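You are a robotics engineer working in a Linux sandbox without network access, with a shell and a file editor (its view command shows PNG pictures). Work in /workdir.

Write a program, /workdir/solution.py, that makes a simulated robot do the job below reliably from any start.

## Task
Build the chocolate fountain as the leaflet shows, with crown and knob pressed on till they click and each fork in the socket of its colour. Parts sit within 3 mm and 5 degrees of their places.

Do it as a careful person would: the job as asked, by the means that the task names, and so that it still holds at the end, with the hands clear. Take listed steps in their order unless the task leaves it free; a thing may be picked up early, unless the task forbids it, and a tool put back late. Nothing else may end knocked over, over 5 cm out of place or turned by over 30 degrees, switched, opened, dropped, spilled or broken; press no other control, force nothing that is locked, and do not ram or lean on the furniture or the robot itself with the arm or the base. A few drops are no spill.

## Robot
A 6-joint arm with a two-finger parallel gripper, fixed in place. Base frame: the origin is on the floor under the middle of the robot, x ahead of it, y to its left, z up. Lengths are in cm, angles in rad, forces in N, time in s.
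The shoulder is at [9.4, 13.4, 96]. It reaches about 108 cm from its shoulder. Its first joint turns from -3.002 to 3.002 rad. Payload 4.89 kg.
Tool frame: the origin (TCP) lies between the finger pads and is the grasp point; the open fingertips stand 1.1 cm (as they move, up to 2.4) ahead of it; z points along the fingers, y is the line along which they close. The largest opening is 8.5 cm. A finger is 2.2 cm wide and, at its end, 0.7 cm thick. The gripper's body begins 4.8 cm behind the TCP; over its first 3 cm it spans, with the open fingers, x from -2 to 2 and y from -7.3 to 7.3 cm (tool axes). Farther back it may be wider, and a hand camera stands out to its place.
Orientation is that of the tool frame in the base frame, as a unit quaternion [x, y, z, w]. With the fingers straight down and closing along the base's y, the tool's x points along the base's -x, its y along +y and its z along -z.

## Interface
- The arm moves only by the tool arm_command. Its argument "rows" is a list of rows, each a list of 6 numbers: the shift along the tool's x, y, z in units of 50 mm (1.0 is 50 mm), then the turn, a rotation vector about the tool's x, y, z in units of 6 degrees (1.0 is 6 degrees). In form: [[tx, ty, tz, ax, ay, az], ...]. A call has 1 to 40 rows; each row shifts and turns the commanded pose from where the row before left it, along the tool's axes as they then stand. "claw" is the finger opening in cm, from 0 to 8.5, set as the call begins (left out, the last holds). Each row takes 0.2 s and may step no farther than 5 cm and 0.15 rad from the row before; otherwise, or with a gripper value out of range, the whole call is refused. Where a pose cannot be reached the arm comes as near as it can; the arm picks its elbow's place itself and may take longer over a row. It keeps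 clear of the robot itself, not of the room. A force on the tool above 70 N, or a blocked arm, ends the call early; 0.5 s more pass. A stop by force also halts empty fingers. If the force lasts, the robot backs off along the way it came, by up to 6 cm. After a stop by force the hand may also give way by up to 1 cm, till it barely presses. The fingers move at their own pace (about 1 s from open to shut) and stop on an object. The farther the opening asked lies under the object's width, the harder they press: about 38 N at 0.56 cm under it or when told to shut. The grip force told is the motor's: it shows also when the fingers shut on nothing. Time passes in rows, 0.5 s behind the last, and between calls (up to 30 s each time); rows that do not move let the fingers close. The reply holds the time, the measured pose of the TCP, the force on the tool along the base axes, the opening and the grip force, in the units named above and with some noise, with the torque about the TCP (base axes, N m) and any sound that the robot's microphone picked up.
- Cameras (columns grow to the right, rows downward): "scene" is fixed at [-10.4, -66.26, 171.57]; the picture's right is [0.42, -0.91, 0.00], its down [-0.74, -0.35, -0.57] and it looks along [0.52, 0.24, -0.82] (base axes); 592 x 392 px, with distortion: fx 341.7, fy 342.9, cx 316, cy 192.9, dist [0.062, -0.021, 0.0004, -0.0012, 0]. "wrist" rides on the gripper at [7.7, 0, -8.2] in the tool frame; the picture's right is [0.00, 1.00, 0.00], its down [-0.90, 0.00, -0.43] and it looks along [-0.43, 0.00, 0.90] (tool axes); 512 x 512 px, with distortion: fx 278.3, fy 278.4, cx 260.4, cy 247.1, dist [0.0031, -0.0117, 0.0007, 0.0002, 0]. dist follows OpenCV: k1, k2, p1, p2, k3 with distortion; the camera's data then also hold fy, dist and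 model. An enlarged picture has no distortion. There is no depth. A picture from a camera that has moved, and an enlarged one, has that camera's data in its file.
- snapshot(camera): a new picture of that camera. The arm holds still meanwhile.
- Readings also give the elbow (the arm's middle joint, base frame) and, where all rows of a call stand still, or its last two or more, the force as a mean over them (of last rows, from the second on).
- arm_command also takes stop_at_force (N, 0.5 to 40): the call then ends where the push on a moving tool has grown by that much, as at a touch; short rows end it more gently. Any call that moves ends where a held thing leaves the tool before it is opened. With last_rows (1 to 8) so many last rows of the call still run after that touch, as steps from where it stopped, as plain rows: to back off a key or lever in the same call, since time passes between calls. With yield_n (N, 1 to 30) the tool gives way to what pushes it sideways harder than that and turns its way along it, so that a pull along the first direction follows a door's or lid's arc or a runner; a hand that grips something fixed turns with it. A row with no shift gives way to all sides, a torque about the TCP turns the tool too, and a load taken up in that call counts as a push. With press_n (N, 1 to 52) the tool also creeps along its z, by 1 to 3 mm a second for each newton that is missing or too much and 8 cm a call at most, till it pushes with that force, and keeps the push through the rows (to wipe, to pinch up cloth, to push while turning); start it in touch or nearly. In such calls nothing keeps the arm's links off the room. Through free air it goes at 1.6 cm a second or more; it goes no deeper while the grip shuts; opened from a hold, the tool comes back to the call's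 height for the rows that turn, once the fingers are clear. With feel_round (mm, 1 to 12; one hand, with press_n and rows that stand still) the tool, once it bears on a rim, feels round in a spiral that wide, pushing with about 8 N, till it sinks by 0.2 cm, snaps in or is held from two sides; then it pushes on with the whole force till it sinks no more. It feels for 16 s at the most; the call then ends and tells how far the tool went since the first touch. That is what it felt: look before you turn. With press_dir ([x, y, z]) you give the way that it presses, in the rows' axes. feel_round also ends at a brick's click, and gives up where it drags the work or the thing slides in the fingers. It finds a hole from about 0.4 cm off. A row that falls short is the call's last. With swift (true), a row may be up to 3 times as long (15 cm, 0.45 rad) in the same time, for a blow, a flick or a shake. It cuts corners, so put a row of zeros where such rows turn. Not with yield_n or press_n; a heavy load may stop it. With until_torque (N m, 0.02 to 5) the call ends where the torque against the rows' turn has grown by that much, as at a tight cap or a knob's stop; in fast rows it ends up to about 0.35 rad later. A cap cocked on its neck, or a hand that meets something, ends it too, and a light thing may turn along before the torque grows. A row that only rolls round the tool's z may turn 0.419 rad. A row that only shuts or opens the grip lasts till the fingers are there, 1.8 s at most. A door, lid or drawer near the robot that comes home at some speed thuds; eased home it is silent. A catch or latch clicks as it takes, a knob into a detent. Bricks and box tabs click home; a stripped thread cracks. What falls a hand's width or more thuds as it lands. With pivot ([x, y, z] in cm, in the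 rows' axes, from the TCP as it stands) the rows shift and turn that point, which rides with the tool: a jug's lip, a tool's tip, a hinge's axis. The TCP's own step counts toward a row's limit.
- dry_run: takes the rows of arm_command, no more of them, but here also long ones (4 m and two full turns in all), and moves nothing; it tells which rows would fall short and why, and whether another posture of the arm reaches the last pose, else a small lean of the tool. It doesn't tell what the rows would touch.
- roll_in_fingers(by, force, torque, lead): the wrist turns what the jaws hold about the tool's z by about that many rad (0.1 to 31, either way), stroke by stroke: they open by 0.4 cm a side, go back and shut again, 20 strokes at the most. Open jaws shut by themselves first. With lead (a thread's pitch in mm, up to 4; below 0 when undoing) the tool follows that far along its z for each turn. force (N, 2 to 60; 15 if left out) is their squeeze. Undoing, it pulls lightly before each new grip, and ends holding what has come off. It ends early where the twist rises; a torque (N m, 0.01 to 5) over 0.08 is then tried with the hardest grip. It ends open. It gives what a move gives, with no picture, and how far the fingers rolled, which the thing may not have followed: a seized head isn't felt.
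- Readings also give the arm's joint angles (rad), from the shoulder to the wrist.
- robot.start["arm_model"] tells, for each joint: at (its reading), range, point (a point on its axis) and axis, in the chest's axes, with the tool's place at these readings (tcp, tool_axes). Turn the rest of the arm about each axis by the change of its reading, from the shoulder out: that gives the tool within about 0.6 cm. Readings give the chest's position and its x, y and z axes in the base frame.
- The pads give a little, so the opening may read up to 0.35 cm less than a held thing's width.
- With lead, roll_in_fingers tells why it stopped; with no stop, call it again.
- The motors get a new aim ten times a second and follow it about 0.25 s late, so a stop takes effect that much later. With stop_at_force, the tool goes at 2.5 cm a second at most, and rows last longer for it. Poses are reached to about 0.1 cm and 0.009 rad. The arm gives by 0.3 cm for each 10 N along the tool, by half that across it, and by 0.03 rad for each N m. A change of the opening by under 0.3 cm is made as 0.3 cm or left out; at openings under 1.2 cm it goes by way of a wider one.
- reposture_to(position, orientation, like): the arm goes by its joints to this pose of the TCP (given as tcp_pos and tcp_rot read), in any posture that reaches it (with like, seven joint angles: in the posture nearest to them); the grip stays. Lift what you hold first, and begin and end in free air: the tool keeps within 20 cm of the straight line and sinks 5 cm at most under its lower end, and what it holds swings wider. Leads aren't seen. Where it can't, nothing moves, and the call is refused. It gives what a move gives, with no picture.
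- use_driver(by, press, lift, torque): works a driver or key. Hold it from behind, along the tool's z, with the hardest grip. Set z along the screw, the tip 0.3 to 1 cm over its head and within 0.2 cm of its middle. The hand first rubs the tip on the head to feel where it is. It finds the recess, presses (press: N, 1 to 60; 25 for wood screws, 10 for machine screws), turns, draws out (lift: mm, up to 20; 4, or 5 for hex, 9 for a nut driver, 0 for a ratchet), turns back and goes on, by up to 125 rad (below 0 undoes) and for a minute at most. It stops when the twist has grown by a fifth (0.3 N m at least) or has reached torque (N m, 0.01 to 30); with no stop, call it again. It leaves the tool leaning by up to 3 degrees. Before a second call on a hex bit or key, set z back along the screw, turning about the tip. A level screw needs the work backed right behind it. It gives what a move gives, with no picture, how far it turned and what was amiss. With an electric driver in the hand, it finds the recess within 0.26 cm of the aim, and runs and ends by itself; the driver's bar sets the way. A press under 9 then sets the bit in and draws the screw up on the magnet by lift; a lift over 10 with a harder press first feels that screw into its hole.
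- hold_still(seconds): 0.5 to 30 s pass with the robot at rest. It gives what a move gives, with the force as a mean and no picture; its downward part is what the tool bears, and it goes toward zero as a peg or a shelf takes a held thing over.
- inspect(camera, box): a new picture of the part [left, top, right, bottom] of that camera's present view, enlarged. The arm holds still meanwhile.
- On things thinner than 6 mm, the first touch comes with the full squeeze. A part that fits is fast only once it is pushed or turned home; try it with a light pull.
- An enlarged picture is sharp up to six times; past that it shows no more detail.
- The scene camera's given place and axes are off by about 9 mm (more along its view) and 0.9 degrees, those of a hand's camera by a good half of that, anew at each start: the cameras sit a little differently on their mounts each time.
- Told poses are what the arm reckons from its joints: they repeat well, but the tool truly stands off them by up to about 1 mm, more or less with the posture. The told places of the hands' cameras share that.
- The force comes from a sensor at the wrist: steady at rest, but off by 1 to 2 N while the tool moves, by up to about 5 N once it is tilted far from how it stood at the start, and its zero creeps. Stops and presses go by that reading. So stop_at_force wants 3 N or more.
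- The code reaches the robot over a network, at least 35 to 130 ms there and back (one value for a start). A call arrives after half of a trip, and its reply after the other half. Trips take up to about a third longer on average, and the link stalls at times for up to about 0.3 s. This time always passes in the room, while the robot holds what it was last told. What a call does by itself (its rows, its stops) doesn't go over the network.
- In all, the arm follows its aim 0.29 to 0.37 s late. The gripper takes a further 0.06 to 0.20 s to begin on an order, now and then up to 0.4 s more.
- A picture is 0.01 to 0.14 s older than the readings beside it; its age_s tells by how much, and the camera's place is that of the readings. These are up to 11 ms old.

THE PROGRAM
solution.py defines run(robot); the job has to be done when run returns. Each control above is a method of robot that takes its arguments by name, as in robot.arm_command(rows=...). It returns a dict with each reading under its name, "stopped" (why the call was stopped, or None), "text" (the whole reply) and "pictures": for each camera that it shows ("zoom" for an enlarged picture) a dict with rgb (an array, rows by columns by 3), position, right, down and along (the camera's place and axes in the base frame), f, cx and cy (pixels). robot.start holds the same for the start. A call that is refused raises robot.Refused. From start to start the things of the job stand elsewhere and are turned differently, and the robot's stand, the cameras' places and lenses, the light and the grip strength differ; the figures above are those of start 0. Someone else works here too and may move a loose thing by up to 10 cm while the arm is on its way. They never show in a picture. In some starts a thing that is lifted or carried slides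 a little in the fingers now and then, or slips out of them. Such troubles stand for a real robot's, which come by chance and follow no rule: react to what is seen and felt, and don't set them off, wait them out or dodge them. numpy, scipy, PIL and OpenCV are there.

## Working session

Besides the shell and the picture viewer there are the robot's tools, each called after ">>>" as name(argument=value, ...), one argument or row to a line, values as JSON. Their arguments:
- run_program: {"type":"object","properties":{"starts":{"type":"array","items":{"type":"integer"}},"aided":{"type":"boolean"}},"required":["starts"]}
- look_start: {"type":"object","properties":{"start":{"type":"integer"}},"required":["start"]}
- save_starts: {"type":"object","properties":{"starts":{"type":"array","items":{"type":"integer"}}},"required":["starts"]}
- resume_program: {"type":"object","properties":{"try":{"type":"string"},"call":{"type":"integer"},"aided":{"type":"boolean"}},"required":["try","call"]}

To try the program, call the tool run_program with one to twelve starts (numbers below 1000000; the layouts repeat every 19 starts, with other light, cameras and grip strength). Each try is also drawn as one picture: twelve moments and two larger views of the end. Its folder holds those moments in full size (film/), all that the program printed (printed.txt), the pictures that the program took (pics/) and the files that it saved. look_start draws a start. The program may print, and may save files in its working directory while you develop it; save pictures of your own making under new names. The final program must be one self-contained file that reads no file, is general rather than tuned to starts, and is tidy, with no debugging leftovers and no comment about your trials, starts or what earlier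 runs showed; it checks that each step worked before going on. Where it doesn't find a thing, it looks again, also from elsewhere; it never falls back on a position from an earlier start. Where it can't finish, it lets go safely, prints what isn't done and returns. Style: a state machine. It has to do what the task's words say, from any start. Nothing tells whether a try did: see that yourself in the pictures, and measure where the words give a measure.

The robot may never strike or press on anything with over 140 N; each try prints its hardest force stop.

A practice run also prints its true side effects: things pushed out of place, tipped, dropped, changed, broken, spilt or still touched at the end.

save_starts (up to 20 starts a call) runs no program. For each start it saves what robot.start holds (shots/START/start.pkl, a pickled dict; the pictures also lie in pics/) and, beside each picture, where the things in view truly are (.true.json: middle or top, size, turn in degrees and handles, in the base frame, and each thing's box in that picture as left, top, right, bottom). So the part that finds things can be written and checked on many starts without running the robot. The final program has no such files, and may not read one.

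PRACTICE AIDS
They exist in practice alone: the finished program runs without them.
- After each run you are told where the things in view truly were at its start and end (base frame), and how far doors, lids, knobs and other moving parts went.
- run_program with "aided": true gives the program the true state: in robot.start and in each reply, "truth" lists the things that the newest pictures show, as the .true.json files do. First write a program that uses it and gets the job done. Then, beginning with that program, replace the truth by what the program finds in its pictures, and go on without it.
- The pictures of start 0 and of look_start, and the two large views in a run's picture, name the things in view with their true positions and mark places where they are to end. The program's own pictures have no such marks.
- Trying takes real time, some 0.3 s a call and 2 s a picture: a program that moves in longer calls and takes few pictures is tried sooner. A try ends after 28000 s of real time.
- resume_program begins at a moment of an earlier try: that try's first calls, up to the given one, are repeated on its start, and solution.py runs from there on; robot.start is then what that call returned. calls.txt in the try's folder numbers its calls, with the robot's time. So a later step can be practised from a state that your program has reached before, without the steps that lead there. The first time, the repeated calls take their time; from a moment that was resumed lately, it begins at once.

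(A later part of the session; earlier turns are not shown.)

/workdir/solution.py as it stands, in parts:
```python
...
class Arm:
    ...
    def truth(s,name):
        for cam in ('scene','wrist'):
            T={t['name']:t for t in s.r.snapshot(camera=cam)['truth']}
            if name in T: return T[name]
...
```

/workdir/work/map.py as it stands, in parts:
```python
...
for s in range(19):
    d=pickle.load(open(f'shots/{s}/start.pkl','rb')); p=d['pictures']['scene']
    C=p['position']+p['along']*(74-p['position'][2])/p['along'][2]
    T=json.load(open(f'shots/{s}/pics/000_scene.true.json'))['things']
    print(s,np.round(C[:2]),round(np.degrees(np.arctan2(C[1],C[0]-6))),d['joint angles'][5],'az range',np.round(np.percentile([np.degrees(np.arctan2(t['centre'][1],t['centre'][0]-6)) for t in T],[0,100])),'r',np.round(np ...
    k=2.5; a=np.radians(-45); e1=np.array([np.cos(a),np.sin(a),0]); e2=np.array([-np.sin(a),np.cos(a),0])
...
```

View /workdir/work/t1.png

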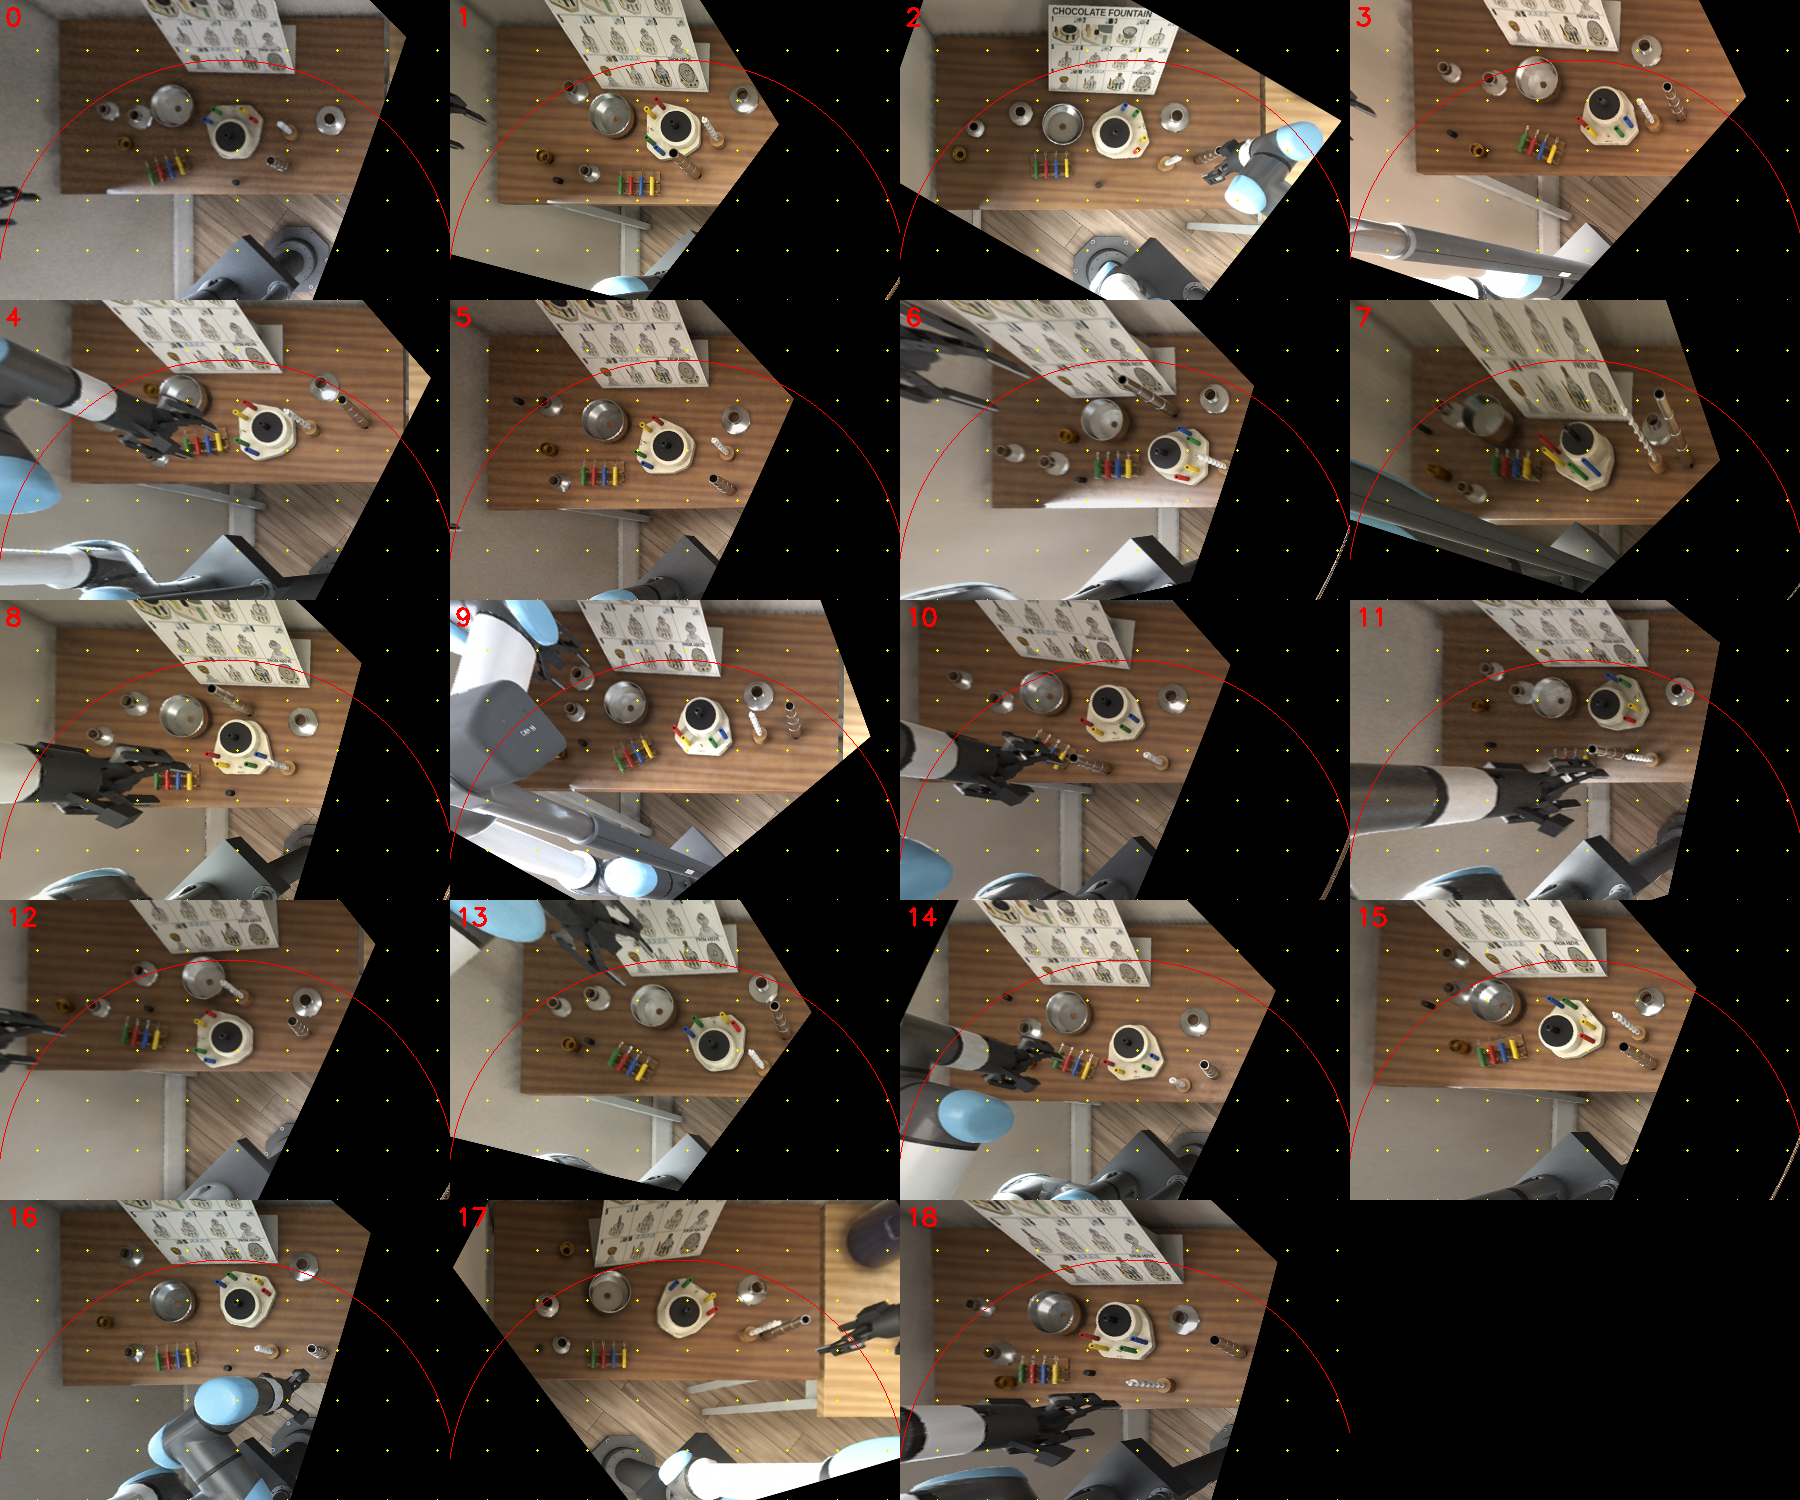

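```bash
cd /workdir; mkdir -p src; cat > src/a_head.py <<'E'
"""Builds the chocolate fountain in the order of its leaflet.

Lengths are in cm and angles in rad. A pose is a 4 x 4 matrix in the robot's base frame.
A part's frame has its origin in the middle of its foot and z along its axis.
"""
import math
from dataclasses import dataclass, field

import cv2
import numpy as np
from scipy.ndimage import maximum_filter
from scipy.spatial.transform import Rotation

TABLE = 74.0
UP = np.array([0.0, 0.0, 1.0])


class Trouble(Exception):
    """A step did not work."""


# ---------------------------------------------------------------- poses

def pose(position=(0, 0, 0), rotation=np.eye(3)):
    matrix = np.eye(4)
    matrix[:3, :3], matrix[:3, 3] = rotation, position
    return matrix


def turn(vector):
    return Rotation.from_rotvec(vector).as_matrix()


def upright(position, yaw=0.0):
    return pose(position, turn(UP * yaw))


def shifted(matrix, offset):
    return pose(matrix[:3, 3] + offset, matrix[:3, :3])


def inverse(matrix):
    return pose(-matrix[:3, :3].T @ matrix[:3, 3], matrix[:3, :3].T)


def apply(matrix, points):
    return np.asarray(points) @ matrix[:3, :3].T + matrix[:3, 3]


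def unit(vectors):
    return vectors / np.maximum(np.linalg.norm(vectors, axis=-1, keepdims=True), 1e-9)


def level(heading):
    return np.array([math.cos(heading), math.sin(heading), 0.0])


def bearing(vector):
    return math.atan2(vector[1], vector[0])


def wrap(angle):
    return (angle + math.pi) % math.tau - math.pi


def slant(matrix):
    """The angle between a frame's z and the vertical."""
    return math.acos(np.clip(matrix[2, 2], -1, 1))


FINGERS_DOWN = np.diag([-1.0, 1.0, -1.0])


def attitude(heading, tilt=0.0, lean=0.0):
    """The tool's rotation: its camera looks towards heading, and its fingers swing that way by tilt."""
    return Rotation.from_euler("ZYX", [heading, -tilt, lean]).as_matrix() @ FINGERS_DOWN


def attitude_of(matrix):
    return Rotation.from_matrix(matrix[:3, :3] @ FINGERS_DOWN).as_euler("ZYX") * [1, -1, 1]

E
cat > src/c_arm.py <<'E'

# ---------------------------------------------------------------- the arm

SHOULDER = np.array([6.0, 0.0, 96.0])
UPPER_ARM, FOREARM, SIDE_STEP, WRIST_STEP, TOOL_LENGTH = 42.5, 39.2, 13.4, 10.0, 24.2
JOINT_LOW = np.array([-2.9, -1.6, 0.25, -1.1, 0.3, -2.98])
JOINT_HIGH = np.array([2.9, 1.9, 2.7, 4.7, 2.85, 2.98])
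OPEN = 8.5
PAD_HALF_WIDTH = 1.1


def azimuth(position):
    return bearing(position - SHOULDER)


def tip_reach(opening):
    """How far the fingertips stand ahead of the TCP."""
    return math.sqrt(5.7 ** 2 - (opening / 2 - 0.6) ** 2) - 3.23


def hand_balls(opening):
    """The hand as balls (x, y, z, radius) in the tool frame."""
    tip, half = tip_reach(opening), opening / 2
    balls = [(0, 0, -9.7, 3.8), (0, 0, -13, 3.9), (0, 0, -17, 3.9), (0, 0, -21, 4.5), (0, 0, -24.2, 5.2),
             (0, 0, -27, 4.6), (0, 0, -6.9, 2.1), (8.3, 0, -9.4, 2.3), (5, 0, -10.6, 1.2), (-4.0, 0, -8.4, 2.4)]
    for side in (-1, 1):
        balls += [(x, side * (half + 0.38), tip - back, 0.4) for x in (-0.7, 0.7) for back in (0.4, 1.2, 2.0)]
        balls += [(0, side * (half + 0.9), tip - 3.0, 1.1), (0, side * (half + 1.3), tip - 4.4, 1.4),
                  (0, side * (half / 2 + 2.9), tip / 2 - 4.9, 1.5), (0, side * (4.2 + half / 3), -6.0, 1.6),
                  (0, side * 2.2, -6.9, 2.1)]
    return np.array(balls, float)


def solve_arm(tools):
    """For a stack of tool poses: the room left to the joints' ends (below 0: out of reach), the last
    joint's angle, and the arm's links as balls."""
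    z_axis = tools[:, :3, 2]
    wrist = tools[:, :3, 3] - TOOL_LENGTH * z_axis - SHOULDER
    spread = np.maximum(np.hypot(wrist[:, 0], wrist[:, 1]), SIDE_STEP + 0.1)
    pan = np.arctan2(wrist[:, 1], wrist[:, 0]) - np.arcsin(SIDE_STEP / spread)
    out = np.stack([np.cos(pan), np.sin(pan), 0 * pan], 1)
    side = np.cross(UP, out)
    step = unit(np.cross(z_axis, side))
    bend = wrist - WRIST_STEP * step - SIDE_STEP * side
    far, high = (bend * out).sum(1), bend[:, 2]
    cosine = (far ** 2 + high ** 2 - UPPER_ARM ** 2 - FOREARM ** 2) / (2 * UPPER_ARM * FOREARM)
    elbow = np.arccos(np.clip(cosine, -1, 1))
    lift = np.arctan2(far, high) - np.arctan2(FOREARM * np.sin(elbow), UPPER_ARM + FOREARM * np.cos(elbow))
    pitch = lift + elbow + np.arctan2(step[:, 2], (step * out).sum(1))
    swing = np.arccos(np.clip((z_axis * side).sum(1), -1, 1))
    roll = np.arctan2((step * tools[:, :3, 1]).sum(1), -(step * tools[:, :3, 0]).sum(1))
    joints = np.stack([pan, lift, elbow, pitch, swing, roll], 1)
    room = np.minimum(joints - JOINT_LOW, JOINT_HIGH - joints).min(1) - np.maximum(cosine - 1, 0)
    elbow_at = UPPER_ARM * (np.sin(lift)[:, None] * out + np.cos(lift)[:, None] * UP)
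    centres = [bend + offset * side for offset in (-2.5, 3, 8, 13.4)] + [wrist - 5 * step, wrist - 13 * step]
    centres += [bend + share * (elbow_at - bend) for share in (0.17, 0.34, 0.5, 0.7)]
    radii = np.broadcast_to(np.array([5.2] * 4 + [4.6] * 6)[:, None], (len(tools), 10, 1))
    return room, roll, np.concatenate([np.stack(centres, 1) + SHOULDER, radii], 2)


def carry_balls(tools, balls):
    centres = np.einsum("nij,kj->nki", tools[:, :3, :3], balls[:, :3]) + tools[:, None, :3, 3]
    return np.concatenate([centres, np.broadcast_to(balls[:, 3:], (len(tools), len(balls), 1))], 2)


def between(start, goal, stride, long_way=False):
    """Poses along the straight line to the goal, with heading, tilt and lean changing evenly."""
    first, change = attitude_of(start), wrap(attitude_of(goal) - attitude_of(start))
    if long_way:
        change[0] -= math.copysign(math.tau, change[0])
    way = goal[:3, 3] - start[:3, 3]
    count = max(1, math.ceil(max(np.linalg.norm(way) / stride, np.abs(change).sum() / 0.14)))
    return [pose(start[:3, 3] + way * k / count, attitude(*(first + change * k / count)))
            for k in range(1, count + 1)]


class Room:
    """What the arm has to keep clear of: the table, upright drums (x, y, radius, top) and slabs."""

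    STAND = (SHOULDER[0], SHOULDER[1], 17.0, 104.0)

    def __init__(self, drums, slabs):
        self.drums, self.slabs = np.array([self.STAND, *drums], float), slabs

    def gaps(self, balls):
        """The smallest gap in each row of balls."""
        centres, drums = balls[..., :3], self.drums
        aside = np.hypot(centres[..., :1] - drums[:, 0], centres[..., 1:2] - drums[:, 1]) - drums[:, 2]
        above = centres[..., 2:] - drums[:, 3]
        gap = np.hypot(np.maximum(aside, 0), np.maximum(above, 0)) + np.minimum(np.maximum(aside, above), 0)
        gap = gap.min(-1)
        for frame, half_size in self.slabs:
            beyond = np.abs(apply(inverse(frame), centres)) - half_size
            gap = np.minimum(gap, np.linalg.norm(np.maximum(beyond, 0), axis=-1))
        # The fingers work right down to the table, so small balls may come nearer to it.
        over_table = centres[..., 2] - TABLE + np.where(balls[..., 3] < 0.5, 2.0, 0.0)
        return (np.minimum(gap, over_table) - balls[..., 3]).min(-1)

    def clearance(self, tools, opening, load=None):
        """The smallest gap at each tool pose; far below 0 where the arm can't take the pose."""
        tools = np.asarray(tools)
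        room, _, links = solve_arm(tools)
        balls = hand_balls(opening) if load is None else np.vstack([hand_balls(opening), load])
        gap = np.minimum(self.gaps(links) - 1.0, self.gaps(carry_balls(tools, balls)))
        return np.where(room > 0, gap, room - 50)

    def route(self, start, goal, opening, load=None):
        """The lowest way up, across and down that keeps well clear of everything."""
        best, best_gap = None, 0.2
        wanted = min(2.5, self.clearance([start, goal], opening, load).min() - 0.1)
        for rise in (0, 3, 6, 10, 15, 21, 28):
            for draw_in in (0, 6, 14):
                corners = [start]
                for end in (start, goal):
                    corner = shifted(end, -draw_in * level(azimuth(end[:3, 3])))
                    corner[2, 3] = max(start[2, 3], goal[2, 3]) + rise
                    corners.append(corner)
                corners.append(goal)
                for long_way in (False, True):
                    path = [step for leg in range(3)
                            for step in between(corners[leg], corners[leg + 1], 3.0, long_way and leg == 1)]
                    if np.abs(np.diff(solve_arm(np.array([start, *path]))[1])).max() > 1:
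                        continue
                    gaps = self.clearance(path, opening, load)
                    ends = np.minimum(*(np.linalg.norm(np.array(path)[:, :3, 3] - end[:3, 3], axis=1)
                                        for end in (start, goal)))
                    if (gaps >= np.minimum(2.5, wanted + 0.25 * ends)).all():
                        return path
                    if gaps.min() > best_gap:
                        best, best_gap = path, gaps.min()
        if best is None:
            raise Trouble("there is no clear way for the arm")
        return best


class Arm:
    """Moves the tool. The robot's rows count from the commanded pose, so that pose is tracked here."""

    def __init__(self, robot):
        self.robot = robot
        self.sounds = []
        self.read(robot.start)
        self.aim = self.tool.copy()
        self.opening = self.width

    def read(self, reply):
        self.tool = pose(reply["tcp_pos"], Rotation.from_quat(reply["tcp_rot"]).as_matrix())
        self.width, self.force = reply["width"], np.array(reply["wrist_force"])
        self.stopped = reply["stopped"]
        self.sounds += [sound.strip() for sound in (reply.get("heard") or "").split(",") if sound]

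    def rows_to(self, path):
        steps = [inverse(a) @ b for a, b in zip([self.aim, *path], path)]
        return [[*(step[:3, 3] / 5).tolist(),
                 *(Rotation.from_matrix(step[:3, :3]).as_rotvec() / math.radians(6)).tolist()] for step in steps]

    def follow(self, path, **options):
        """Runs through the poses; returns whether the arm got to the last one unhindered."""
        for first in range(0, len(path), 40):
            piece = path[first:first + 40]
            self.read(self.robot.arm_command(rows=self.rows_to(piece), **options))
            self.aim = piece[-1].copy()
            if self.stopped:
                self.aim[:3, 3] = self.tool[:3, 3]
                self.trust_readings()
                return False
        return True

    def trust_readings(self):
        """In free air the commanded pose lies within the motors' rounding of the measured one."""
        offset = np.clip(self.aim[:3, 3] - self.tool[:3, 3], -0.06, 0.06)
        twist = Rotation.from_matrix(self.aim[:3, :3] @ self.tool[:3, :3].T).as_rotvec()
        self.aim = pose(self.tool[:3, 3] + offset, turn(np.clip(twist, -0.006, 0.006)) @ self.tool[:3, :3])

    def travel(self, path):
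        """A move through free air."""
        arrived = self.follow([*path, path[-1]])
        self.trust_readings()
        if not arrived:
            raise Trouble(f"the arm was stopped on its way ({self.stopped})")

    def move(self, goal, stride=3.0):
        self.travel(between(self.aim, goal, stride))

    def settle(self, goal, stride=2.0):
        """Moves to the goal and takes out what is left of the error."""
        for _ in range(3):
            self.move(goal, stride)
            if np.abs(self.tool[:3, 3] - goal[:3, 3]).max() < 0.08:
                return
        if np.linalg.norm(self.tool[:3, 3] - goal[:3, 3]) > 0.3:
            raise Trouble("the arm does not reach its aim")

    def feel(self, goal, force, stride=0.5):
        """Moves towards the goal till it meets that force; returns whether it met it."""
        return not self.follow(between(self.aim, goal, stride), stop_at_force=force)

    def set_fingers(self, opening):
        self.opening = min(opening, OPEN)
        self.follow([self.aim] * 2, claw=float(self.opening))

    def reaches(self, path):
        """Asks the robot itself whether it can run through these poses."""
        reply = self.robot.dry_run(rows=self.rows_to(path))
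        return reply
E
cat > work/ikcheck.py <<'E'
import pickle
for s in range(19):
    d=pickle.load(open(f'shots/{s}/start.pkl','rb'))
    T=pose(d['tcp_pos'],Rotation.from_quat(d['tcp_rot']).as_matrix())
    room,roll,balls=solve_arm(T[None]); print(room,roll,d['joint angles'][-1]) if s<3 else 0
# logged poses
for p,h,t,q in [([50.07,5.56,92.96],-0.8,.5,[0.009,-0.023,2.382,2.724,1.918,0.747]),([48.88,-11.99,96.06],.3,.3,[-0.726,-0.166,2.279,2.269,1.316,-1.005]),([81.02,-2.05,94.32],-.8,-.44,[-0.276,0.902,0.728,1.241,1.361,0.482])]:
    import inspect
    T=pose(p,attitude(h,t)); ns={}; src=inspect.getsource(solve_arm).replace('    return room,','    print(np.round(joints,3))\n    return room,'); exec(src,globals(),ns); ns['solve_arm'](T[None]); print(q)
# reach
for z in (76,87):
  for t in (0,15,25,35,45,50):
    rs=np.arange(60,110,0.5); T=np.array([pose(SHOULDER*[1,1,0]+level(-.5)*r+UP*z-attitude(-.5,math.radians(t))[:,2]*2,attitude(-.5,math.radians(t))) for r in rs]); print(z,t,rs[solve_arm(T)[0]>0].max(),end=' | ')
E
cat src/a_head.py src/c_arm.py work/ikcheck.py > work/_t.py; python3 work/_t.py
```

```text
[0.91367847] [-0.24646015] -0.246
[1.04548784] [-0.28523788] -0.286
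[0.83624668] [-1.43999189] -1.44
[[ 0.013 -0.019  2.379  2.719  1.927  0.748]]
[0.009, -0.023, 2.382, 2.724, 1.918, 0.747]
[[-0.726 -0.168  2.283  2.274  1.315 -1.006]]
[-0.726, -0.166, 2.279, 2.269, 1.316, -1.005]
[[-0.277  0.899  0.734  1.246  1.356  0.481]]
[-0.276, 0.902, 0.728, 1.241, 1.361, 0.482]
76 0 91.5 | 76 15 98.0 | 76 25 102.0 | 76 35 105.0 | 76 45 107.0 | 76 50 107.5 | 87 0 90.0 | 87 15 97.0 | 87 25 101.5 | 87 35 105.0 | 87 45 107.5 | 87 50 108.5 | 
```

```bash
cd /workdir; python3 - <<'E'
import re
s=open('src/c_arm.py').read()
s=s.replace('''        """The smallest gap in each row of balls."""''','''        """The gap between each ball and whatever is nearest to it."""''')
s=s.replace('''        return (np.minimum(gap, over_table) - balls[..., 3]).min(-1)

    def clearance(self, tools, opening, load=None):
        """The smallest gap at each tool pose; far below 0 where the arm can't take the pose."""
        tools = np.asarray(tools)
        room, _, links = solve_arm(tools)
        balls = hand_balls(opening) if load is None else np.vstack([hand_balls(opening), load])
        gap = np.minimum(self.gaps(links) - 1.0, self.gaps(carry_balls(tools, balls)))
        return np.where(room > 0, gap, room - 50)
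''','''        return np.minimum(gap, over_table) - balls[..., 3]

    def arm_gaps(self, tools, opening, load=None):
        """For each tool pose the gaps of all of the arm's balls; far below 0 where the arm can't take it."""
        tools = np.asarray(tools)
        room, _, links = solve_arm(tools)
        balls = hand_balls(opening) if load is None else np.vstack([hand_balls(opening), load])
        gaps = np.hstack([self.gaps(links) - 1.0, self.gaps(carry_balls(tools, balls))])
        return np.where(room[:, None] > 0, gaps, -50)

    def clearance(self, tools, opening, load=None):
        return self.arm_gaps(tools, opening, load).min(1)

    def crowding(self, tools, opening, rise):
        """A cost for working at each pose and that much above it; infinite where the arm would touch something."""
        tools = np.asarray(tools)
        cost = 0.5 * np.abs(solve_arm(tools)[1])
        for height in (0, rise / 2, rise):
            gaps = self.arm_gaps([shifted(tool, UP * height) for tool in tools], opening)
            cost += np.where(gaps.min(1) > 0.1, (np.maximum(3 - gaps, 0) ** 3).sum(1) / 4, np.inf)
        return cost + 10 * np.maximum(0.3 - solve_arm(tools)[0], 0)
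''')
open('src/c_arm.py','w').write(s)
E
cat > src/b_parts.py <<'E'

# ---------------------------------------------------------------- the parts

@dataclass
class Part:
    """A turned part. Heights are those in its own frame, except seat."""
    name: str
    steps: list              # its bulk: (radius, bottom, top)
    width: float             # between the fingers
    grip: float              # height of the fingertips when it is taken upright
    seat: float              # height of its foot over the table in the finished fountain
    entry: float             # how far over its seat it begins to slide on
    spot: tuple = (0.0, 0.0)  # its axis in the base's frame
    grip_radius: float = 0.0  # for a part that is taken by its wall
    clicks: bool = False

    @property
    def height(self):
        return self.steps[-1][2]

    def balls(self):
        balls = []
        for radius, bottom, top in self.steps:
            size = min(radius, (top - bottom) / 2)
            around = np.linspace(0, math.tau, 10, endpoint=False) if radius > 1.3 * size else [0.0]
            for z in np.linspace(bottom + size, top - size, math.ceil((top - bottom) / size) - 1):
                balls += [(*((radius - size) * level(a))[:2], z, size) for a in around]
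        return np.array(balls) if len(balls) else np.zeros((0, 4))

    def drums(self, at):
        if slant(at) < 0.15:
            return [(*at[:2, 3], radius, at[2, 3] + top) for radius, _, top in self.steps]
        return [(x, y, radius, z + radius) for x, y, z, radius in carry_balls(at[None], self.balls())[0]]

    def seat_on(self, base):
        return upright(apply(base, [*self.spot, self.seat]))


SOCKETS = {"blue": (6.4, 8.8), "green": (10.0, 5.2), "yellow": (10.0, -5.2), "red": (6.4, -8.8)}
PIN = (10.6, 0.0)

KNOB = Part("speed knob", [(1.2, 0, 1.8)], 2.4, 0.5, 2.0, 1.0, spot=PIN, clicks=True)
BASIN = Part("fountain basin", [(8.0, 0, 3.4)], 0.4, 2.0, 4.5, 2.5, grip_radius=7.82)
AUGER = Part("auger", [(1.1, 0, 12.8)], 2.2, 9.4, 5.2, 1.8)
COLUMN = Part("fountain column", [(2.35, 0, 4.6), (2.1, 4.6, 7.8), (1.85, 7.8, 10.9), (1.6, 10.9, 14.2)], 3.2, 11.3, 4.8, 13.2)
LARGE = Part("large tier", [(5.9, 0, 1.5), (2.6, 1.5, 2.5)], 5.2, 1.65, 8.55, 9.2)
MEDIUM = Part("medium tier", [(4.8, 0, 1.5), (2.35, 1.5, 2.5)], 4.7, 1.65, 11.75, 6.0)
SMALL = Part("small tier", [(3.7, 0, 1.5), (2.1, 1.5, 2.5)], 4.2, 1.65, 14.75, 3.0)
CROWN = Part("fountain crown", [(2.6, 0, 2.2)], 5.2, 1.0, 18.2, 0.8, clicks=True)
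FORKS = [Part(f"{colour} dipping fork", [(0.4, 0, 3.5), (0.65, 3.5, 10.6)], 1.3, 7.05, 2.5, 3.5, spot=spot)
         for colour, spot in SOCKETS.items()]
ORDER = [KNOB, BASIN, AUGER, COLUMN, LARGE, MEDIUM, SMALL, CROWN, *FORKS]


def base_drums(base):
    drums = [((2.7, 0), 11.0, 2.0), ((0, 0), 7.0, 4.5), ((0, 0), 1.25, 7.0), (PIN, 0.3, 3.0)]
    drums += [(spot, 0.95, 6.0) for spot in SOCKETS.values()]
    return [(*apply(base, [*spot, 0])[:2], radius, TABLE + top) for spot, radius, top in drums]


HEADINGS = np.linspace(0, math.tau, 36, endpoint=False)


def upright_grasps(part, at, tilt):
    """Tool poses all round a standing part. A tilted pad grips with its lower corner."""
    contact = np.array([0.85 * min(1.0, tilt / 0.35), -part.grip_radius, tip_reach(part.width)])
    rotations = [attitude(heading, tilt) for heading in HEADINGS]
    upright_at = pose(at[:3, 3], Rotation.align_vectors(at[:3, 2], UP)[0].as_matrix())
    return [upright_at @ pose(UP * part.grip - rotation @ contact, rotation) for rotation in rotations]


def lying_grasp(part, at, tilt, along):
    """The tool pose across a lying part, its fingers tilted towards the part's foot."""
    middle = apply(at, UP * along)
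    heading = bearing(-at[:3, 2])
    depth = min(1.0, middle[2] - TABLE - 0.2)
    back, ahead = min(depth * math.tan(tilt), 1.0), min(depth / max(math.tan(tilt), 1e-3), 2.2 / math.cos(tilt))
    corner = middle - UP * depth - level(heading) * (ahead - back) / 2
    rotation = attitude(heading, tilt)
    return pose(corner - rotation @ [PAD_HALF_WIDTH, 0, tip_reach(part.width)], rotation)


def fitting_poses(seat, held):
    """Tool poses all round that put a part, held like this, on its seat."""
    return [seat @ upright((0, 0, 0), yaw) @ inverse(held) for yaw in HEADINGS]
E
cat > src/dbg.py <<'E'

# ---------------------------------------------------------------- development only
import pickle as _pickle, time as _time, traceback as _tb
class _Spy:
    def __init__(s,robot):
        s._r=robot; s.start=robot.start; s.Refused=robot.Refused; s.log=[]; s.n=0; s.truth={t['name']:t for t in robot.start.get('truth',[])}; s.t=0; s.tag=''
    def __getattr__(s,name):
        def call(**k):
            rep=getattr(s._r,name)(**k); s.n+=1
            s.truth.update({t['name']:t for t in rep.get('truth',[])}); s.t=rep.get('t',s.t)
            s.log.append(dict(n=s.n,call=name,tag=s.tag,args={a:b for a,b in k.items() if a!='rows'},rows=len(k.get('rows',[])),**{a:b for a,b in rep.items() if a not in('pictures',)}))
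            return rep
        return call
_file=open('log.txt','w',buffering=1)
def note(*a):
    print(f'[{_spy.n} {_spy.t:.0f}s]',*[np.round(x,2).tolist() if isinstance(x,np.ndarray) else round(float(x),3) if isinstance(x,float) else x for x in a],file=_file)
_run=run
def run(robot):
    global _spy
    _spy=_Spy(robot)
    try: _run(_spy)
    except BaseException:
        _tb.print_exc(file=_file); raise
    finally:
        _pickle.dump(_spy.log,open('log.pkl','wb')); note('cpu',_time.process_time())
E
cat > src/aided.py <<'E'

def zoom(robot,arm,points,tag,margin=1.0):
    cam=arm.tool@MOUNT; c=apply(inverse(cam),points); c[:,2]=np.maximum(c[:,2],3)
    uv=c[:,:2]/c[:,2:]*278.3+[260.4,247.1]; m=margin*278/c[:,2].min()
    lo,hi=uv.min(0)-m,uv.max(0)+m; size=min(max(86,(hi-lo).max()),511); lo=np.clip((lo+hi-size)/2,0,511-size)
    robot.tag=tag; robot.inspect(camera='wrist',box=[int(v) for v in (*lo,*(lo+size))]); robot.tag=''
def hull(part,at):
    return apply(at,[(r*math.cos(a),r*math.sin(a),z) for r,z0,z1 in part.steps for z in(z0,z1) for a in HEADINGS[::3]])
def true_pose(robot,part):
    t=robot.truth[part.name]; c=np.array(t['centre'])
    if t['tilt']>60:
        z=level(math.radians(t['yaw']-90)); return pose(c-z*part.height/2,np.column_stack([np.cross(UP,z),UP,z]))
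    return upright(c-UP*part.height/2)
def run(robot):
    global MOUNT
    arm=Arm(robot); p=robot.start['pictures']['wrist']
    MOUNT=inverse(arm.tool)@pose(p['position'],np.column_stack([p['right'],p['down'],p['along']]))
    def snap(tag):
        robot.tag=tag; robot.snapshot(camera='wrist'); robot.tag=''
    arm.move(shifted(arm.tool,UP*(114-arm.tool[2,3])))
    for az,r,tilt in [(-15,52,-25),(-45,48,-25),(-75,52,-25),(-72,68,0),(-45,68,0),(-18,68,0)]:
        a=math.radians(az); arm.move(pose(SHOULDER*[1,1,0]+level(a)*r+UP*116,attitude(a,math.radians(tilt))),4.5); snap('survey')
    def base():
        b=robot.truth['fountain base']; fa=math.radians(b['yaw']-90)
        return upright(np.array([*b['centre'][:2],TABLE])-2.72*level(fa),fa)
    def room(skip=None):
        d=base_drums(base())
        for q in ORDER:
            if q is not skip and q.name in robot.truth: d+=q.drums(true_pose(robot,q))
        l=robot.truth['leaflet']; slab=pose(l['centre'],turn(UP*math.radians(l['yaw']+90))@turn([0,0.6,0]))
        return Room(d,[(slab,np.array([0.8,21.5,16.5]))])
    note(robot.truth['leaflet'],robot.truth.get('fork rest'),robot.truth.get('auger stand'))
    B=base(); mid=apply(B,[2.7,0,4])
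    for rel in (-2.1,0,2.1):
        R=attitude(azimuth(mid)+rel); goal=pose(mid+UP*21-R@[-5,0,0],R)
        arm.travel(room().route(arm.aim,goal,OPEN)); zoom(robot,arm,apply(B,[(2.7+11*math.cos(a),11*math.sin(a),z) for a in HEADINGS for z in(0,6)]),'calib')
    def inhand(part,held,tag):
        t=robot.truth[part.name]; d=apply(inverse(arm.tool),t['centre'])-apply(held,UP*part.height/2)
        note('  inhand',tag,d,'tilt',t['tilt'],'expected',round(math.degrees(slant(arm.tool@held))),'w',arm.width,arm.sounds)
    for part in ORDER:
      for attempt in range(2):
        try:
            note('==',part.name); arm.sounds=[]
            at=true_pose(robot,part); rm=room(part); seat=part.seat_on(base()); pre=part.width+1.5; best=None
            if slant(at)>0.3 and part not in FORKS: note('TIPPED',robot.truth[part.name]); break
            for tilt in ((35,30,25,20,10,0) if part in FORKS else (0,15,25,35,45)):
                G=[lying_grasp(part,at,math.radians(tilt),part.grip)] if part in FORKS else upright_grasps(part,at,math.radians(tilt))
                c=rm.crowding(G,pre,4); g=G[c.argmin()]; held=inverse(g)@at
                F=fitting_poses(shifted(seat,UP*(2.3 if part is LARGE else 0)),held); c2=rm.crowding(F,pre,part.entry+1)
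                tot=c.min()+c2.min()+(abs(tilt-35) if part in FORKS else tilt*3)
                if best is None or tot<best[0]: best=(tot,tilt,g,held,c.min(),c2.min())
            tot,tilt,g,held,c1,c2=best; note('plan',tot,tilt,c1,c2,solve_arm(g[None])[1])
            if not np.isfinite(tot): break
            arm.set_fingers(OPEN)
            hover=shifted(g,UP*(part.height-part.grip+5 if part not in FORKS else 9))
            while solve_arm(hover[None])[0][0]<0: hover=shifted(hover,-level(azimuth(hover[:3,3])))
            arm.travel(room().route(arm.aim,hover,OPEN)); zoom(robot,arm,hull(part,at),'look '+part.name,1.5)
            if np.linalg.norm(true_pose(robot,part)[:3,3]-at[:3,3])>0.3: note('MOVED',true_pose(robot,part)[:3,3]-at[:3,3]); continue
            arm.set_fingers(pre); arm.settle(shifted(g,UP*(part.height-part.grip+0.8 if part not in FORKS else 2.5))); zoom(robot,arm,hull(part,at),'near '+part.name)
            if np.linalg.norm(true_pose(robot,part)[:3,3]-at[:3,3])>0.3: note('MOVED late',true_pose(robot,part)[:3,3]-at[:3,3]); continue
            if arm.feel(g,6): note('touched on the way down',arm.tool[:3,3]-g[:3,3],arm.force)
            arm.set_fingers(0); held=inverse(arm.tool)@at; inhand(part,held,'gripped')
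            arm.move(shifted(arm.aim,UP*3),1); zoom(robot,arm,hull(part,arm.tool@held),'lifted '+part.name); inhand(part,held,'lifted')
            F=fitting_poses(shifted(seat,UP*(2.3 if part is LARGE else 0)),held); f=F[rm.crowding(F,pre,part.entry+1).argmin()]; f=shifted(f,-UP*(2.3 if part is LARGE else 0))
            load=carry_balls(held[None],part.balls())[0]
            arm.travel(rm.route(arm.aim,shifted(f,UP*(part.entry+2.5)),part.width,load)); snap('over '+part.name); inhand(part,held,'over')
            if np.linalg.norm(part.seat_on(base())[:3,3]-seat[:3,3])>0.15: note('BASE MOVED',part.seat_on(base())[:3,3]-seat[:3,3]); f=shifted(f,part.seat_on(base())[:3,3]-seat[:3,3]); seat=part.seat_on(base())
            zoom(robot,arm,hull(part,arm.tool@held),'held '+part.name)
            d=np.array(robot.truth[part.name]['centre'])-apply(arm.tool@held,UP*part.height/2)
            if np.linalg.norm(d)>0.17: note('SLID',d); f=shifted(f,-d)
            arm.settle(shifted(f,UP*(part.entry+0.6))); zero=arm.force.copy()
            goal=shifted(f,UP*(2.4 if part is LARGE and tilt<30 else -0.3))
            for k in range(4):
                met=arm.feel(goal,5,0.25); left=arm.tool[2,3]-f[2,3]; side=(arm.force-zero)*[1,1,0]
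                note('  down',met,left,arm.force-zero,arm.sounds,arm.stopped if met and 'force' not in arm.stopped else '')
                if not met or left<0.3 or np.linalg.norm(side)<1: break
                goal=shifted(goal,side*0.02)
            inhand(part,held,'down')
            arm.set_fingers(pre); arm.move(shifted(arm.aim,UP*(part.height-part.grip+2)),1.5)
            if part.clicks:
                R=attitude(attitude_of(arm.aim)[0]); w=0.6 if part is KNOB else 4.1
                top=pose(seat[:3,3]+UP*(part.height+tip_reach(w)),R); arm.set_fingers(w); arm.settle(shifted(top,UP*1.2))
                for force in (6,12,18,26):
                    if 'snap' in arm.sounds: break
                    arm.feel(shifted(top,-UP*1.2),force,0.06); note('  press',force,arm.tool[2,3]-top[2,3],arm.sounds)
                arm.move(shifted(top,UP*4))
            zoom(robot,arm,hull(part,seat),'placed '+part.name)
            t=robot.truth[part.name]; note('  RESULT',np.array(t['centre'])-apply(seat,UP*part.height/2),t['tilt'],arm.sounds)
            break
        except Trouble as e:
            note('TROUBLE',e,arm.sounds,arm.width); robot.snapshot(camera='scene'); snap('trouble'); note(robot.truth[part.name])
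            if arm.width>0.2 and arm.opening==0: return
            arm.move(shifted(arm.aim,UP*3))
    arm.move(shifted(arm.aim,UP*10)); snap('end')
E
cat src/a_head.py src/b_parts.py src/c_arm.py src/aided.py src/dbg.py > solution.py; python3 -c "exec(open('solution.py').read().split('development only')[0]); print([len(p.balls()) for p in ORDER])"
```

```text
[10, 10, 11, 14, 20, 20, 20, 10, 18, 18, 18, 18]
```

>>> run_program(
  starts=[20,29],
  aided=true,
)

```text
start 20: the program ran to its end; ended at 425 s after 256 calls; force stops 0; side effects: none; picture: runs/009_start20/film.png
truly, at the start (base frame, cm): fountain base middle [50.0, -42.8, 77.5], turned 135.0 degrees; fountain basin middle [70.3, -30.1, 75.7], turned -146.0 degrees; auger middle [35.4, -52.6, 81.0], turned -118.0 degrees; fountain column middle [33.3, -37.4, 81.1], turned 40.0 degrees; large tier middle [40.9, -71.8, 75.2], turned 33.0 degrees; medium tier middle [89.8, -26.2, 75.2], turned 46.0 degrees; small tier middle [62.9, -7.7, 75.2], turned -120.0 degrees; green dipping fork middle [50.5, -14.7, 76.0], turned -136.0 degrees; red dipping fork middle [47.6, -17.5, 76.0], turned -136.0 degrees; blue dipping fork middle [44.7, -20.3, 76.0], turned -136.0 degrees; yellow dipping fork middle [41.8, -23.2, 76.0], turned -136.0 degrees; fountain crown middle [78.7, 0.3, 75.1], turned -165.0 degrees; speed knob middle [69.3, 3.3, 74.9], turned -68.0 degrees; fork rest middle [46.3, -19.1, 74.9], turned -136.0 degrees
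truly, at the end (base frame, cm): fountain base middle [50.0, -42.8, 77.5], turned 135.0 degrees; fountain basin middle [48.0, -44.8, 80.2], turned -166.0 degrees; fountain column middle [48.1, -44.7, 85.9], turned 50.0 degrees; large tier middle [48.2, -44.7, 83.8], turned 42.0 degrees; medium tier middle [48.1, -44.7, 87.0], turned 16.0 degrees; small tier middle [48.1, -44.8, 90.0], turned -160.0 degrees; green dipping fork middle [51.6, -33.9, 81.7], turned -55.0 degrees; red dipping fork middle [58.8, -46.5, 81.7], turned 165.0 degrees; blue dipping fork middle [46.4, -34.0, 81.7], turned -43.0 degrees; yellow dipping fork middle [58.8, -41.4, 81.7], turned -67.0 degrees; fountain crown middle [48.1, -44.7, 93.3], turned 146.0 degrees; speed knob middle [55.6, -37.4, 76.9], turned -148.0 degrees; leaflet middle [74.3, -56.1, 87.3], turned -136.0 degrees; auger stand middle [35.4, -52.6, 75.2], turned -118.0 degrees; fork rest middle [46.4, -18.9, 74.9], turned -136.0 degrees

start 29: the program crashed; ended at 15 s after 13 calls; force stops 0; side effects: none; picture: runs/009_start29/film.png
truly, at the start (base frame, cm): fountain base middle [56.4, -48.2, 77.5], turned -129.0 degrees; fountain basin middle [79.5, -35.2, 75.7], turned -137.0 degrees; auger middle [30.1, -47.8, 81.0], turned -138.0 degrees; fountain column middle [44.7, -30.7, 81.1], turned 13.0 degrees; large tier middle [45.5, -68.6, 75.2], turned 145.0 degrees; medium tier middle [91.3, -20.5, 75.2], turned -59.0 degrees; small tier middle [107.7, -15.8, 75.2], turned 64.0 degrees; green dipping fork middle [69.9, -19.6, 76.0], turned -165.0 degrees; red dipping fork middle [66.0, -20.7, 76.0], turned -165.0 degrees; blue dipping fork middle [62.2, -21.7, 76.0], turned -165.0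 degrees; yellow dipping fork middle [58.2, -22.7, 76.0], turned -165.0 degrees; fountain crown middle [86.2, 1.0, 75.1], turned -118.0 degrees; speed knob middle [79.8, -13.5, 74.9], turned 40.0 degrees; fork rest middle [64.1, -21.4, 74.9], turned -165.0 degrees
truly, at the end (base frame, cm): fountain base middle [56.4, -48.2, 77.5], turned -129.0 degrees; fountain basin middle [79.5, -35.2, 75.7], turned -137.0 degrees; auger middle [30.1, -47.8, 81.0], turned -138.0 degrees; fountain column middle [44.7, -30.7, 81.1], turned 13.0 degrees; large tier middle [45.5, -68.6, 75.2], turned 145.0 degrees; medium tier middle [91.3, -20.5, 75.2], turned -59.0 degrees; small tier middle [107.7, -15.8, 75.2], turned 64.0 degrees; green dipping fork middle [69.9, -19.6, 76.0], turned -165.0 degrees; red dipping fork middle [66.0, -20.7, 76.0], turned -165.0 degrees; blue dipping fork middle [62.2, -21.7, 76.0], turned -165.0 degrees; yellow dipping fork middle [58.2, -22.7, 76.0], turned -165.0 degrees; fountain crown middle [86.2, 1.0, 75.1], turned -118.0 degrees; speed knob middle [79.8, -13.5, 74.9], turned 40.0 degrees; fork rest middle [64.1, -21.4, 74.9], turned -165.0 degrees
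Traceback (most recent call last):
  File "solution.py", line 498, in run
    try: _run(_spy)
         ~~~~^^^^^^
  File "solution.py", line 415, in run
    note(robot.truth['leaflet'],robot.truth.get('fork rest'),robot.truth.get('auger stand'))
         ~~~~~~~~~~~^^^^^^^^^^^
KeyError: 'leaflet'
```

```bash
cd /workdir; grep -v 'inhand \(gripped\|lifted\)' runs/009_start20/log.txt | cut -c1-330; python3 - <<'E'
import pickle
for l in pickle.load(open('runs/009_start29/log.pkl','rb')):
    if l['call']=='snapshot': print([t['name'] for t in l['truth']][12:])
E
```

```text
[13 15s] {'name': 'leaflet', 'centre': [74.3, -56.1, 87.3], 'size': [42.0, 19.3, 26.5], 'yaw': -136.0, 'tilt': 0, 'foot_top_z': [74.0, 100.5]} {'name': 'fork rest', 'centre': [46.3, -19.1, 74.9], 'size': [16.0, 9.0, 1.9], 'yaw': -136.0, 'tilt': 0, 'foot_top_z': [74.0, 75.9]} {'name': 'auger stand', 'centre': [35.4, -52.6, 75.2],
[19 30s] == speed knob
[19 30s] plan 37.703 0 0.109 37.594 [0.01]
[31 50s]   inhand over [0.06, 0.02, -0.01] tilt 0 expected 0 w 2.35 []
[34 52s]   down True 0.97 [0.3, -0.4, 0.4] [] 
[34 52s]   inhand down [0.07, 0.07, -0.03] tilt 0 expected 0 w 2.35 []
[39 63s]   press 6 0.198 []
[40 66s]   press 12 0.188 []
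[41 69s]   press 18 0.098 ['snap']
[43 70s]   RESULT [0.03, -0.17, 0.0] 0 ['snap']
[43 70s] == fountain basin
[43 70s] plan 0.551 0 0.004 0.548 [0.01]
[55 88s]   inhand over [-0.03, 0.17, 0.27] tilt 3 expected 0 w 0.44 []
[56 88s] SLID [0.14, 0.09, -0.27]
[58 92s]   down False -0.09 [1.4, 1.3, 3.3] [] 
[58 92s]   inhand down [0.03, 0.1, 0.18] tilt 1 expected 1 w 0.44 []
[61 95s]   RESULT [-0.08, -0.08, 0.0] 0 []
[61 95s] == auger
[61 95s] plan 0.037 0 0.032 0.006 [-0.06]
[73 112s]   inhand over [-0.12, 0.07, -0.0] tilt 0 expected 0 w 2.21 []
[76 116s]   down True 0.0 [0.7, 0.7, 0.9] [] 
[76 116s]   inhand down [-0.05, -0.02, 0.0] tilt 0 expected 0 w 2.21 []
[79 120s]   RESULT [0.02, -0.08, -0.0] 0 []
[79 120s] == fountain column
[79 120s] plan 16.257 0 0.006 16.251 [-0.01]
[91 136s]   inhand over [-0.03, 0.1, -0.0] tilt 0 expected 0 w 3.28 []
[95 150s]   down True -0.0 [0.5, -0.3, 1.0] [] 
[95 150s]   inhand down [-0.04, 0.08, -0.0] tilt 0 expected 0 w 3.28 []
[98 153s]   RESULT [0.02, 0.02, 0.0] 0 []
[98 153s] == large tier
[98 153s] plan 33.818 0 0.033 33.785 [-0.07]
[110 171s]   inhand over [-0.06, 0.06, -0.08] tilt 0 expected 0 w 5.17 []
[113 179s]   down False 2.26 [-0.2, 0.4, -0.2] [] 
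[113 179s]   inhand down [0.02, 0.12, -0.04] tilt 0 expected 0 w 5.17 []
[116 182s]   RESULT [0.12, 0.02, 0.0] 0 []
[116 182s] == medium tier
[116 182s] plan 35.186 0 0.034 35.152 [0.07]
[128 203s]   inhand over [-0.01, 0.09, -0.02] tilt 0 expected 0 w 4.68 []
[131 210s]   down True -0.01 [-0.3, -0.1, 0.9] [] 
[131 210s]   inhand down [-0.0, 0.04, -0.11] tilt 0 expected 0 w 4.68 []
[134 213s]   RESULT [0.02, 0.02, 0.0] 0 []
[134 213s] == small tier
[134 213s] plan 28.285 0 0.01 28.274 [-0.02]
[146 232s]   inhand over [-0.04, -0.03, -0.04] tilt 0 expected 0 w 4.16 []
[149 237s]   down True 0.0 [0.3, -0.3, 1.2] [] 
[149 237s]   inhand down [-0.03, -0.01, -0.1] tilt 0 expected 0 w 4.16 []
[152 240s]   RESULT [0.02, -0.08, 0.0] 0 []
[152 240s] == fountain crown
[152 240s] plan 1.407 0 0.003 1.403 [-0.01]
[165 263s]   inhand over [-0.07, 0.0, -0.05] tilt 0 expected 0 w 5.08 []
[168 266s]   down True 0.12 [1.0, 0.1, 1.1] [] 
[168 266s]   inhand down [-0.09, -0.03, 0.02] tilt 0 expected 0 w 5.08 []
[173 277s]   press 6 0.158 []
[174 280s]   press 12 0.028 ['snap']
[176 281s]   RESULT [0.02, 0.02, 0.0] 0 ['snap']
[176 281s] == blue dipping fork
[176 281s] plan 60.467 10 31.439 4.028 [0.01]
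[188 301s]   inhand over [-0.2, -0.04, -0.01] tilt 0 expected 0 w 1.28 []
[189 301s] SLID [0.06, 0.0, -0.2]
[191 307s]   down True -0.145 [-1.0, 0.4, 1.0] [] 
[191 307s]   inhand down [-0.17, -0.06, -0.04] tilt 0 expected 0 w 1.28 []
[194 310s]   RESULT [0.02, -0.02, -0.1] 0 []
[194 310s] == green dipping fork
[194 310s] plan 33.225 20 17.793 0.432 [0.24]
[208 335s]   inhand over [-0.12, 0.05, -0.05] tilt 0 expected 0 w 1.28 []
[211 341s]   down True 0.036 [-0.1, -1.3, 1.3] [] 
[211 341s]   inhand down [-0.17, 0.05, -0.05] tilt 1 expected 0 w 1.28 []
[214 344s]   RESULT [0.13, 0.08, -0.1] 0 []
[214 344s] == yellow dipping fork
[214 344s] plan 36.087 0 0.196 0.892 [-0.09]
[227 373s]   inhand over [-0.22, 0.07, -0.13] tilt 0 expected 0 w 1.28 []
[228 373s] SLID [0.08, 0.13, -0.22]
[230 379s]   down False -0.121 [0.2, -1.8, 3.2] [] 
[230 379s]   inhand down [-0.2, 0.05, -0.12] tilt 0 expected 0 w 1.28 []
[233 382s]   RESULT [-0.02, -0.07, -0.1] 0 []
[233 382s] == red dipping fork
[233 382s] plan 46.317 10 0.686 20.631 [0.12]
[246 413s]   inhand over [-0.14, -0.05, 0.04] tilt 0 expected 0 w 1.28 []
[251 420s]   down True 0.055 [0.7, -0.3, 1.1] [] 
[251 420s]   inhand down [-0.15, -0.05, 0.06] tilt 0 expected 0 w 1.28 []
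[254 424s]   RESULT [-0.02, -0.08, -0.1] 0 []
[256 425s] cpu 4.242
['speed knob', 'fork rest']
['speed knob', 'auger stand']
['speed knob', 'auger stand']
['speed knob', 'auger stand']
['speed knob']
['speed knob', 'fork rest']
```

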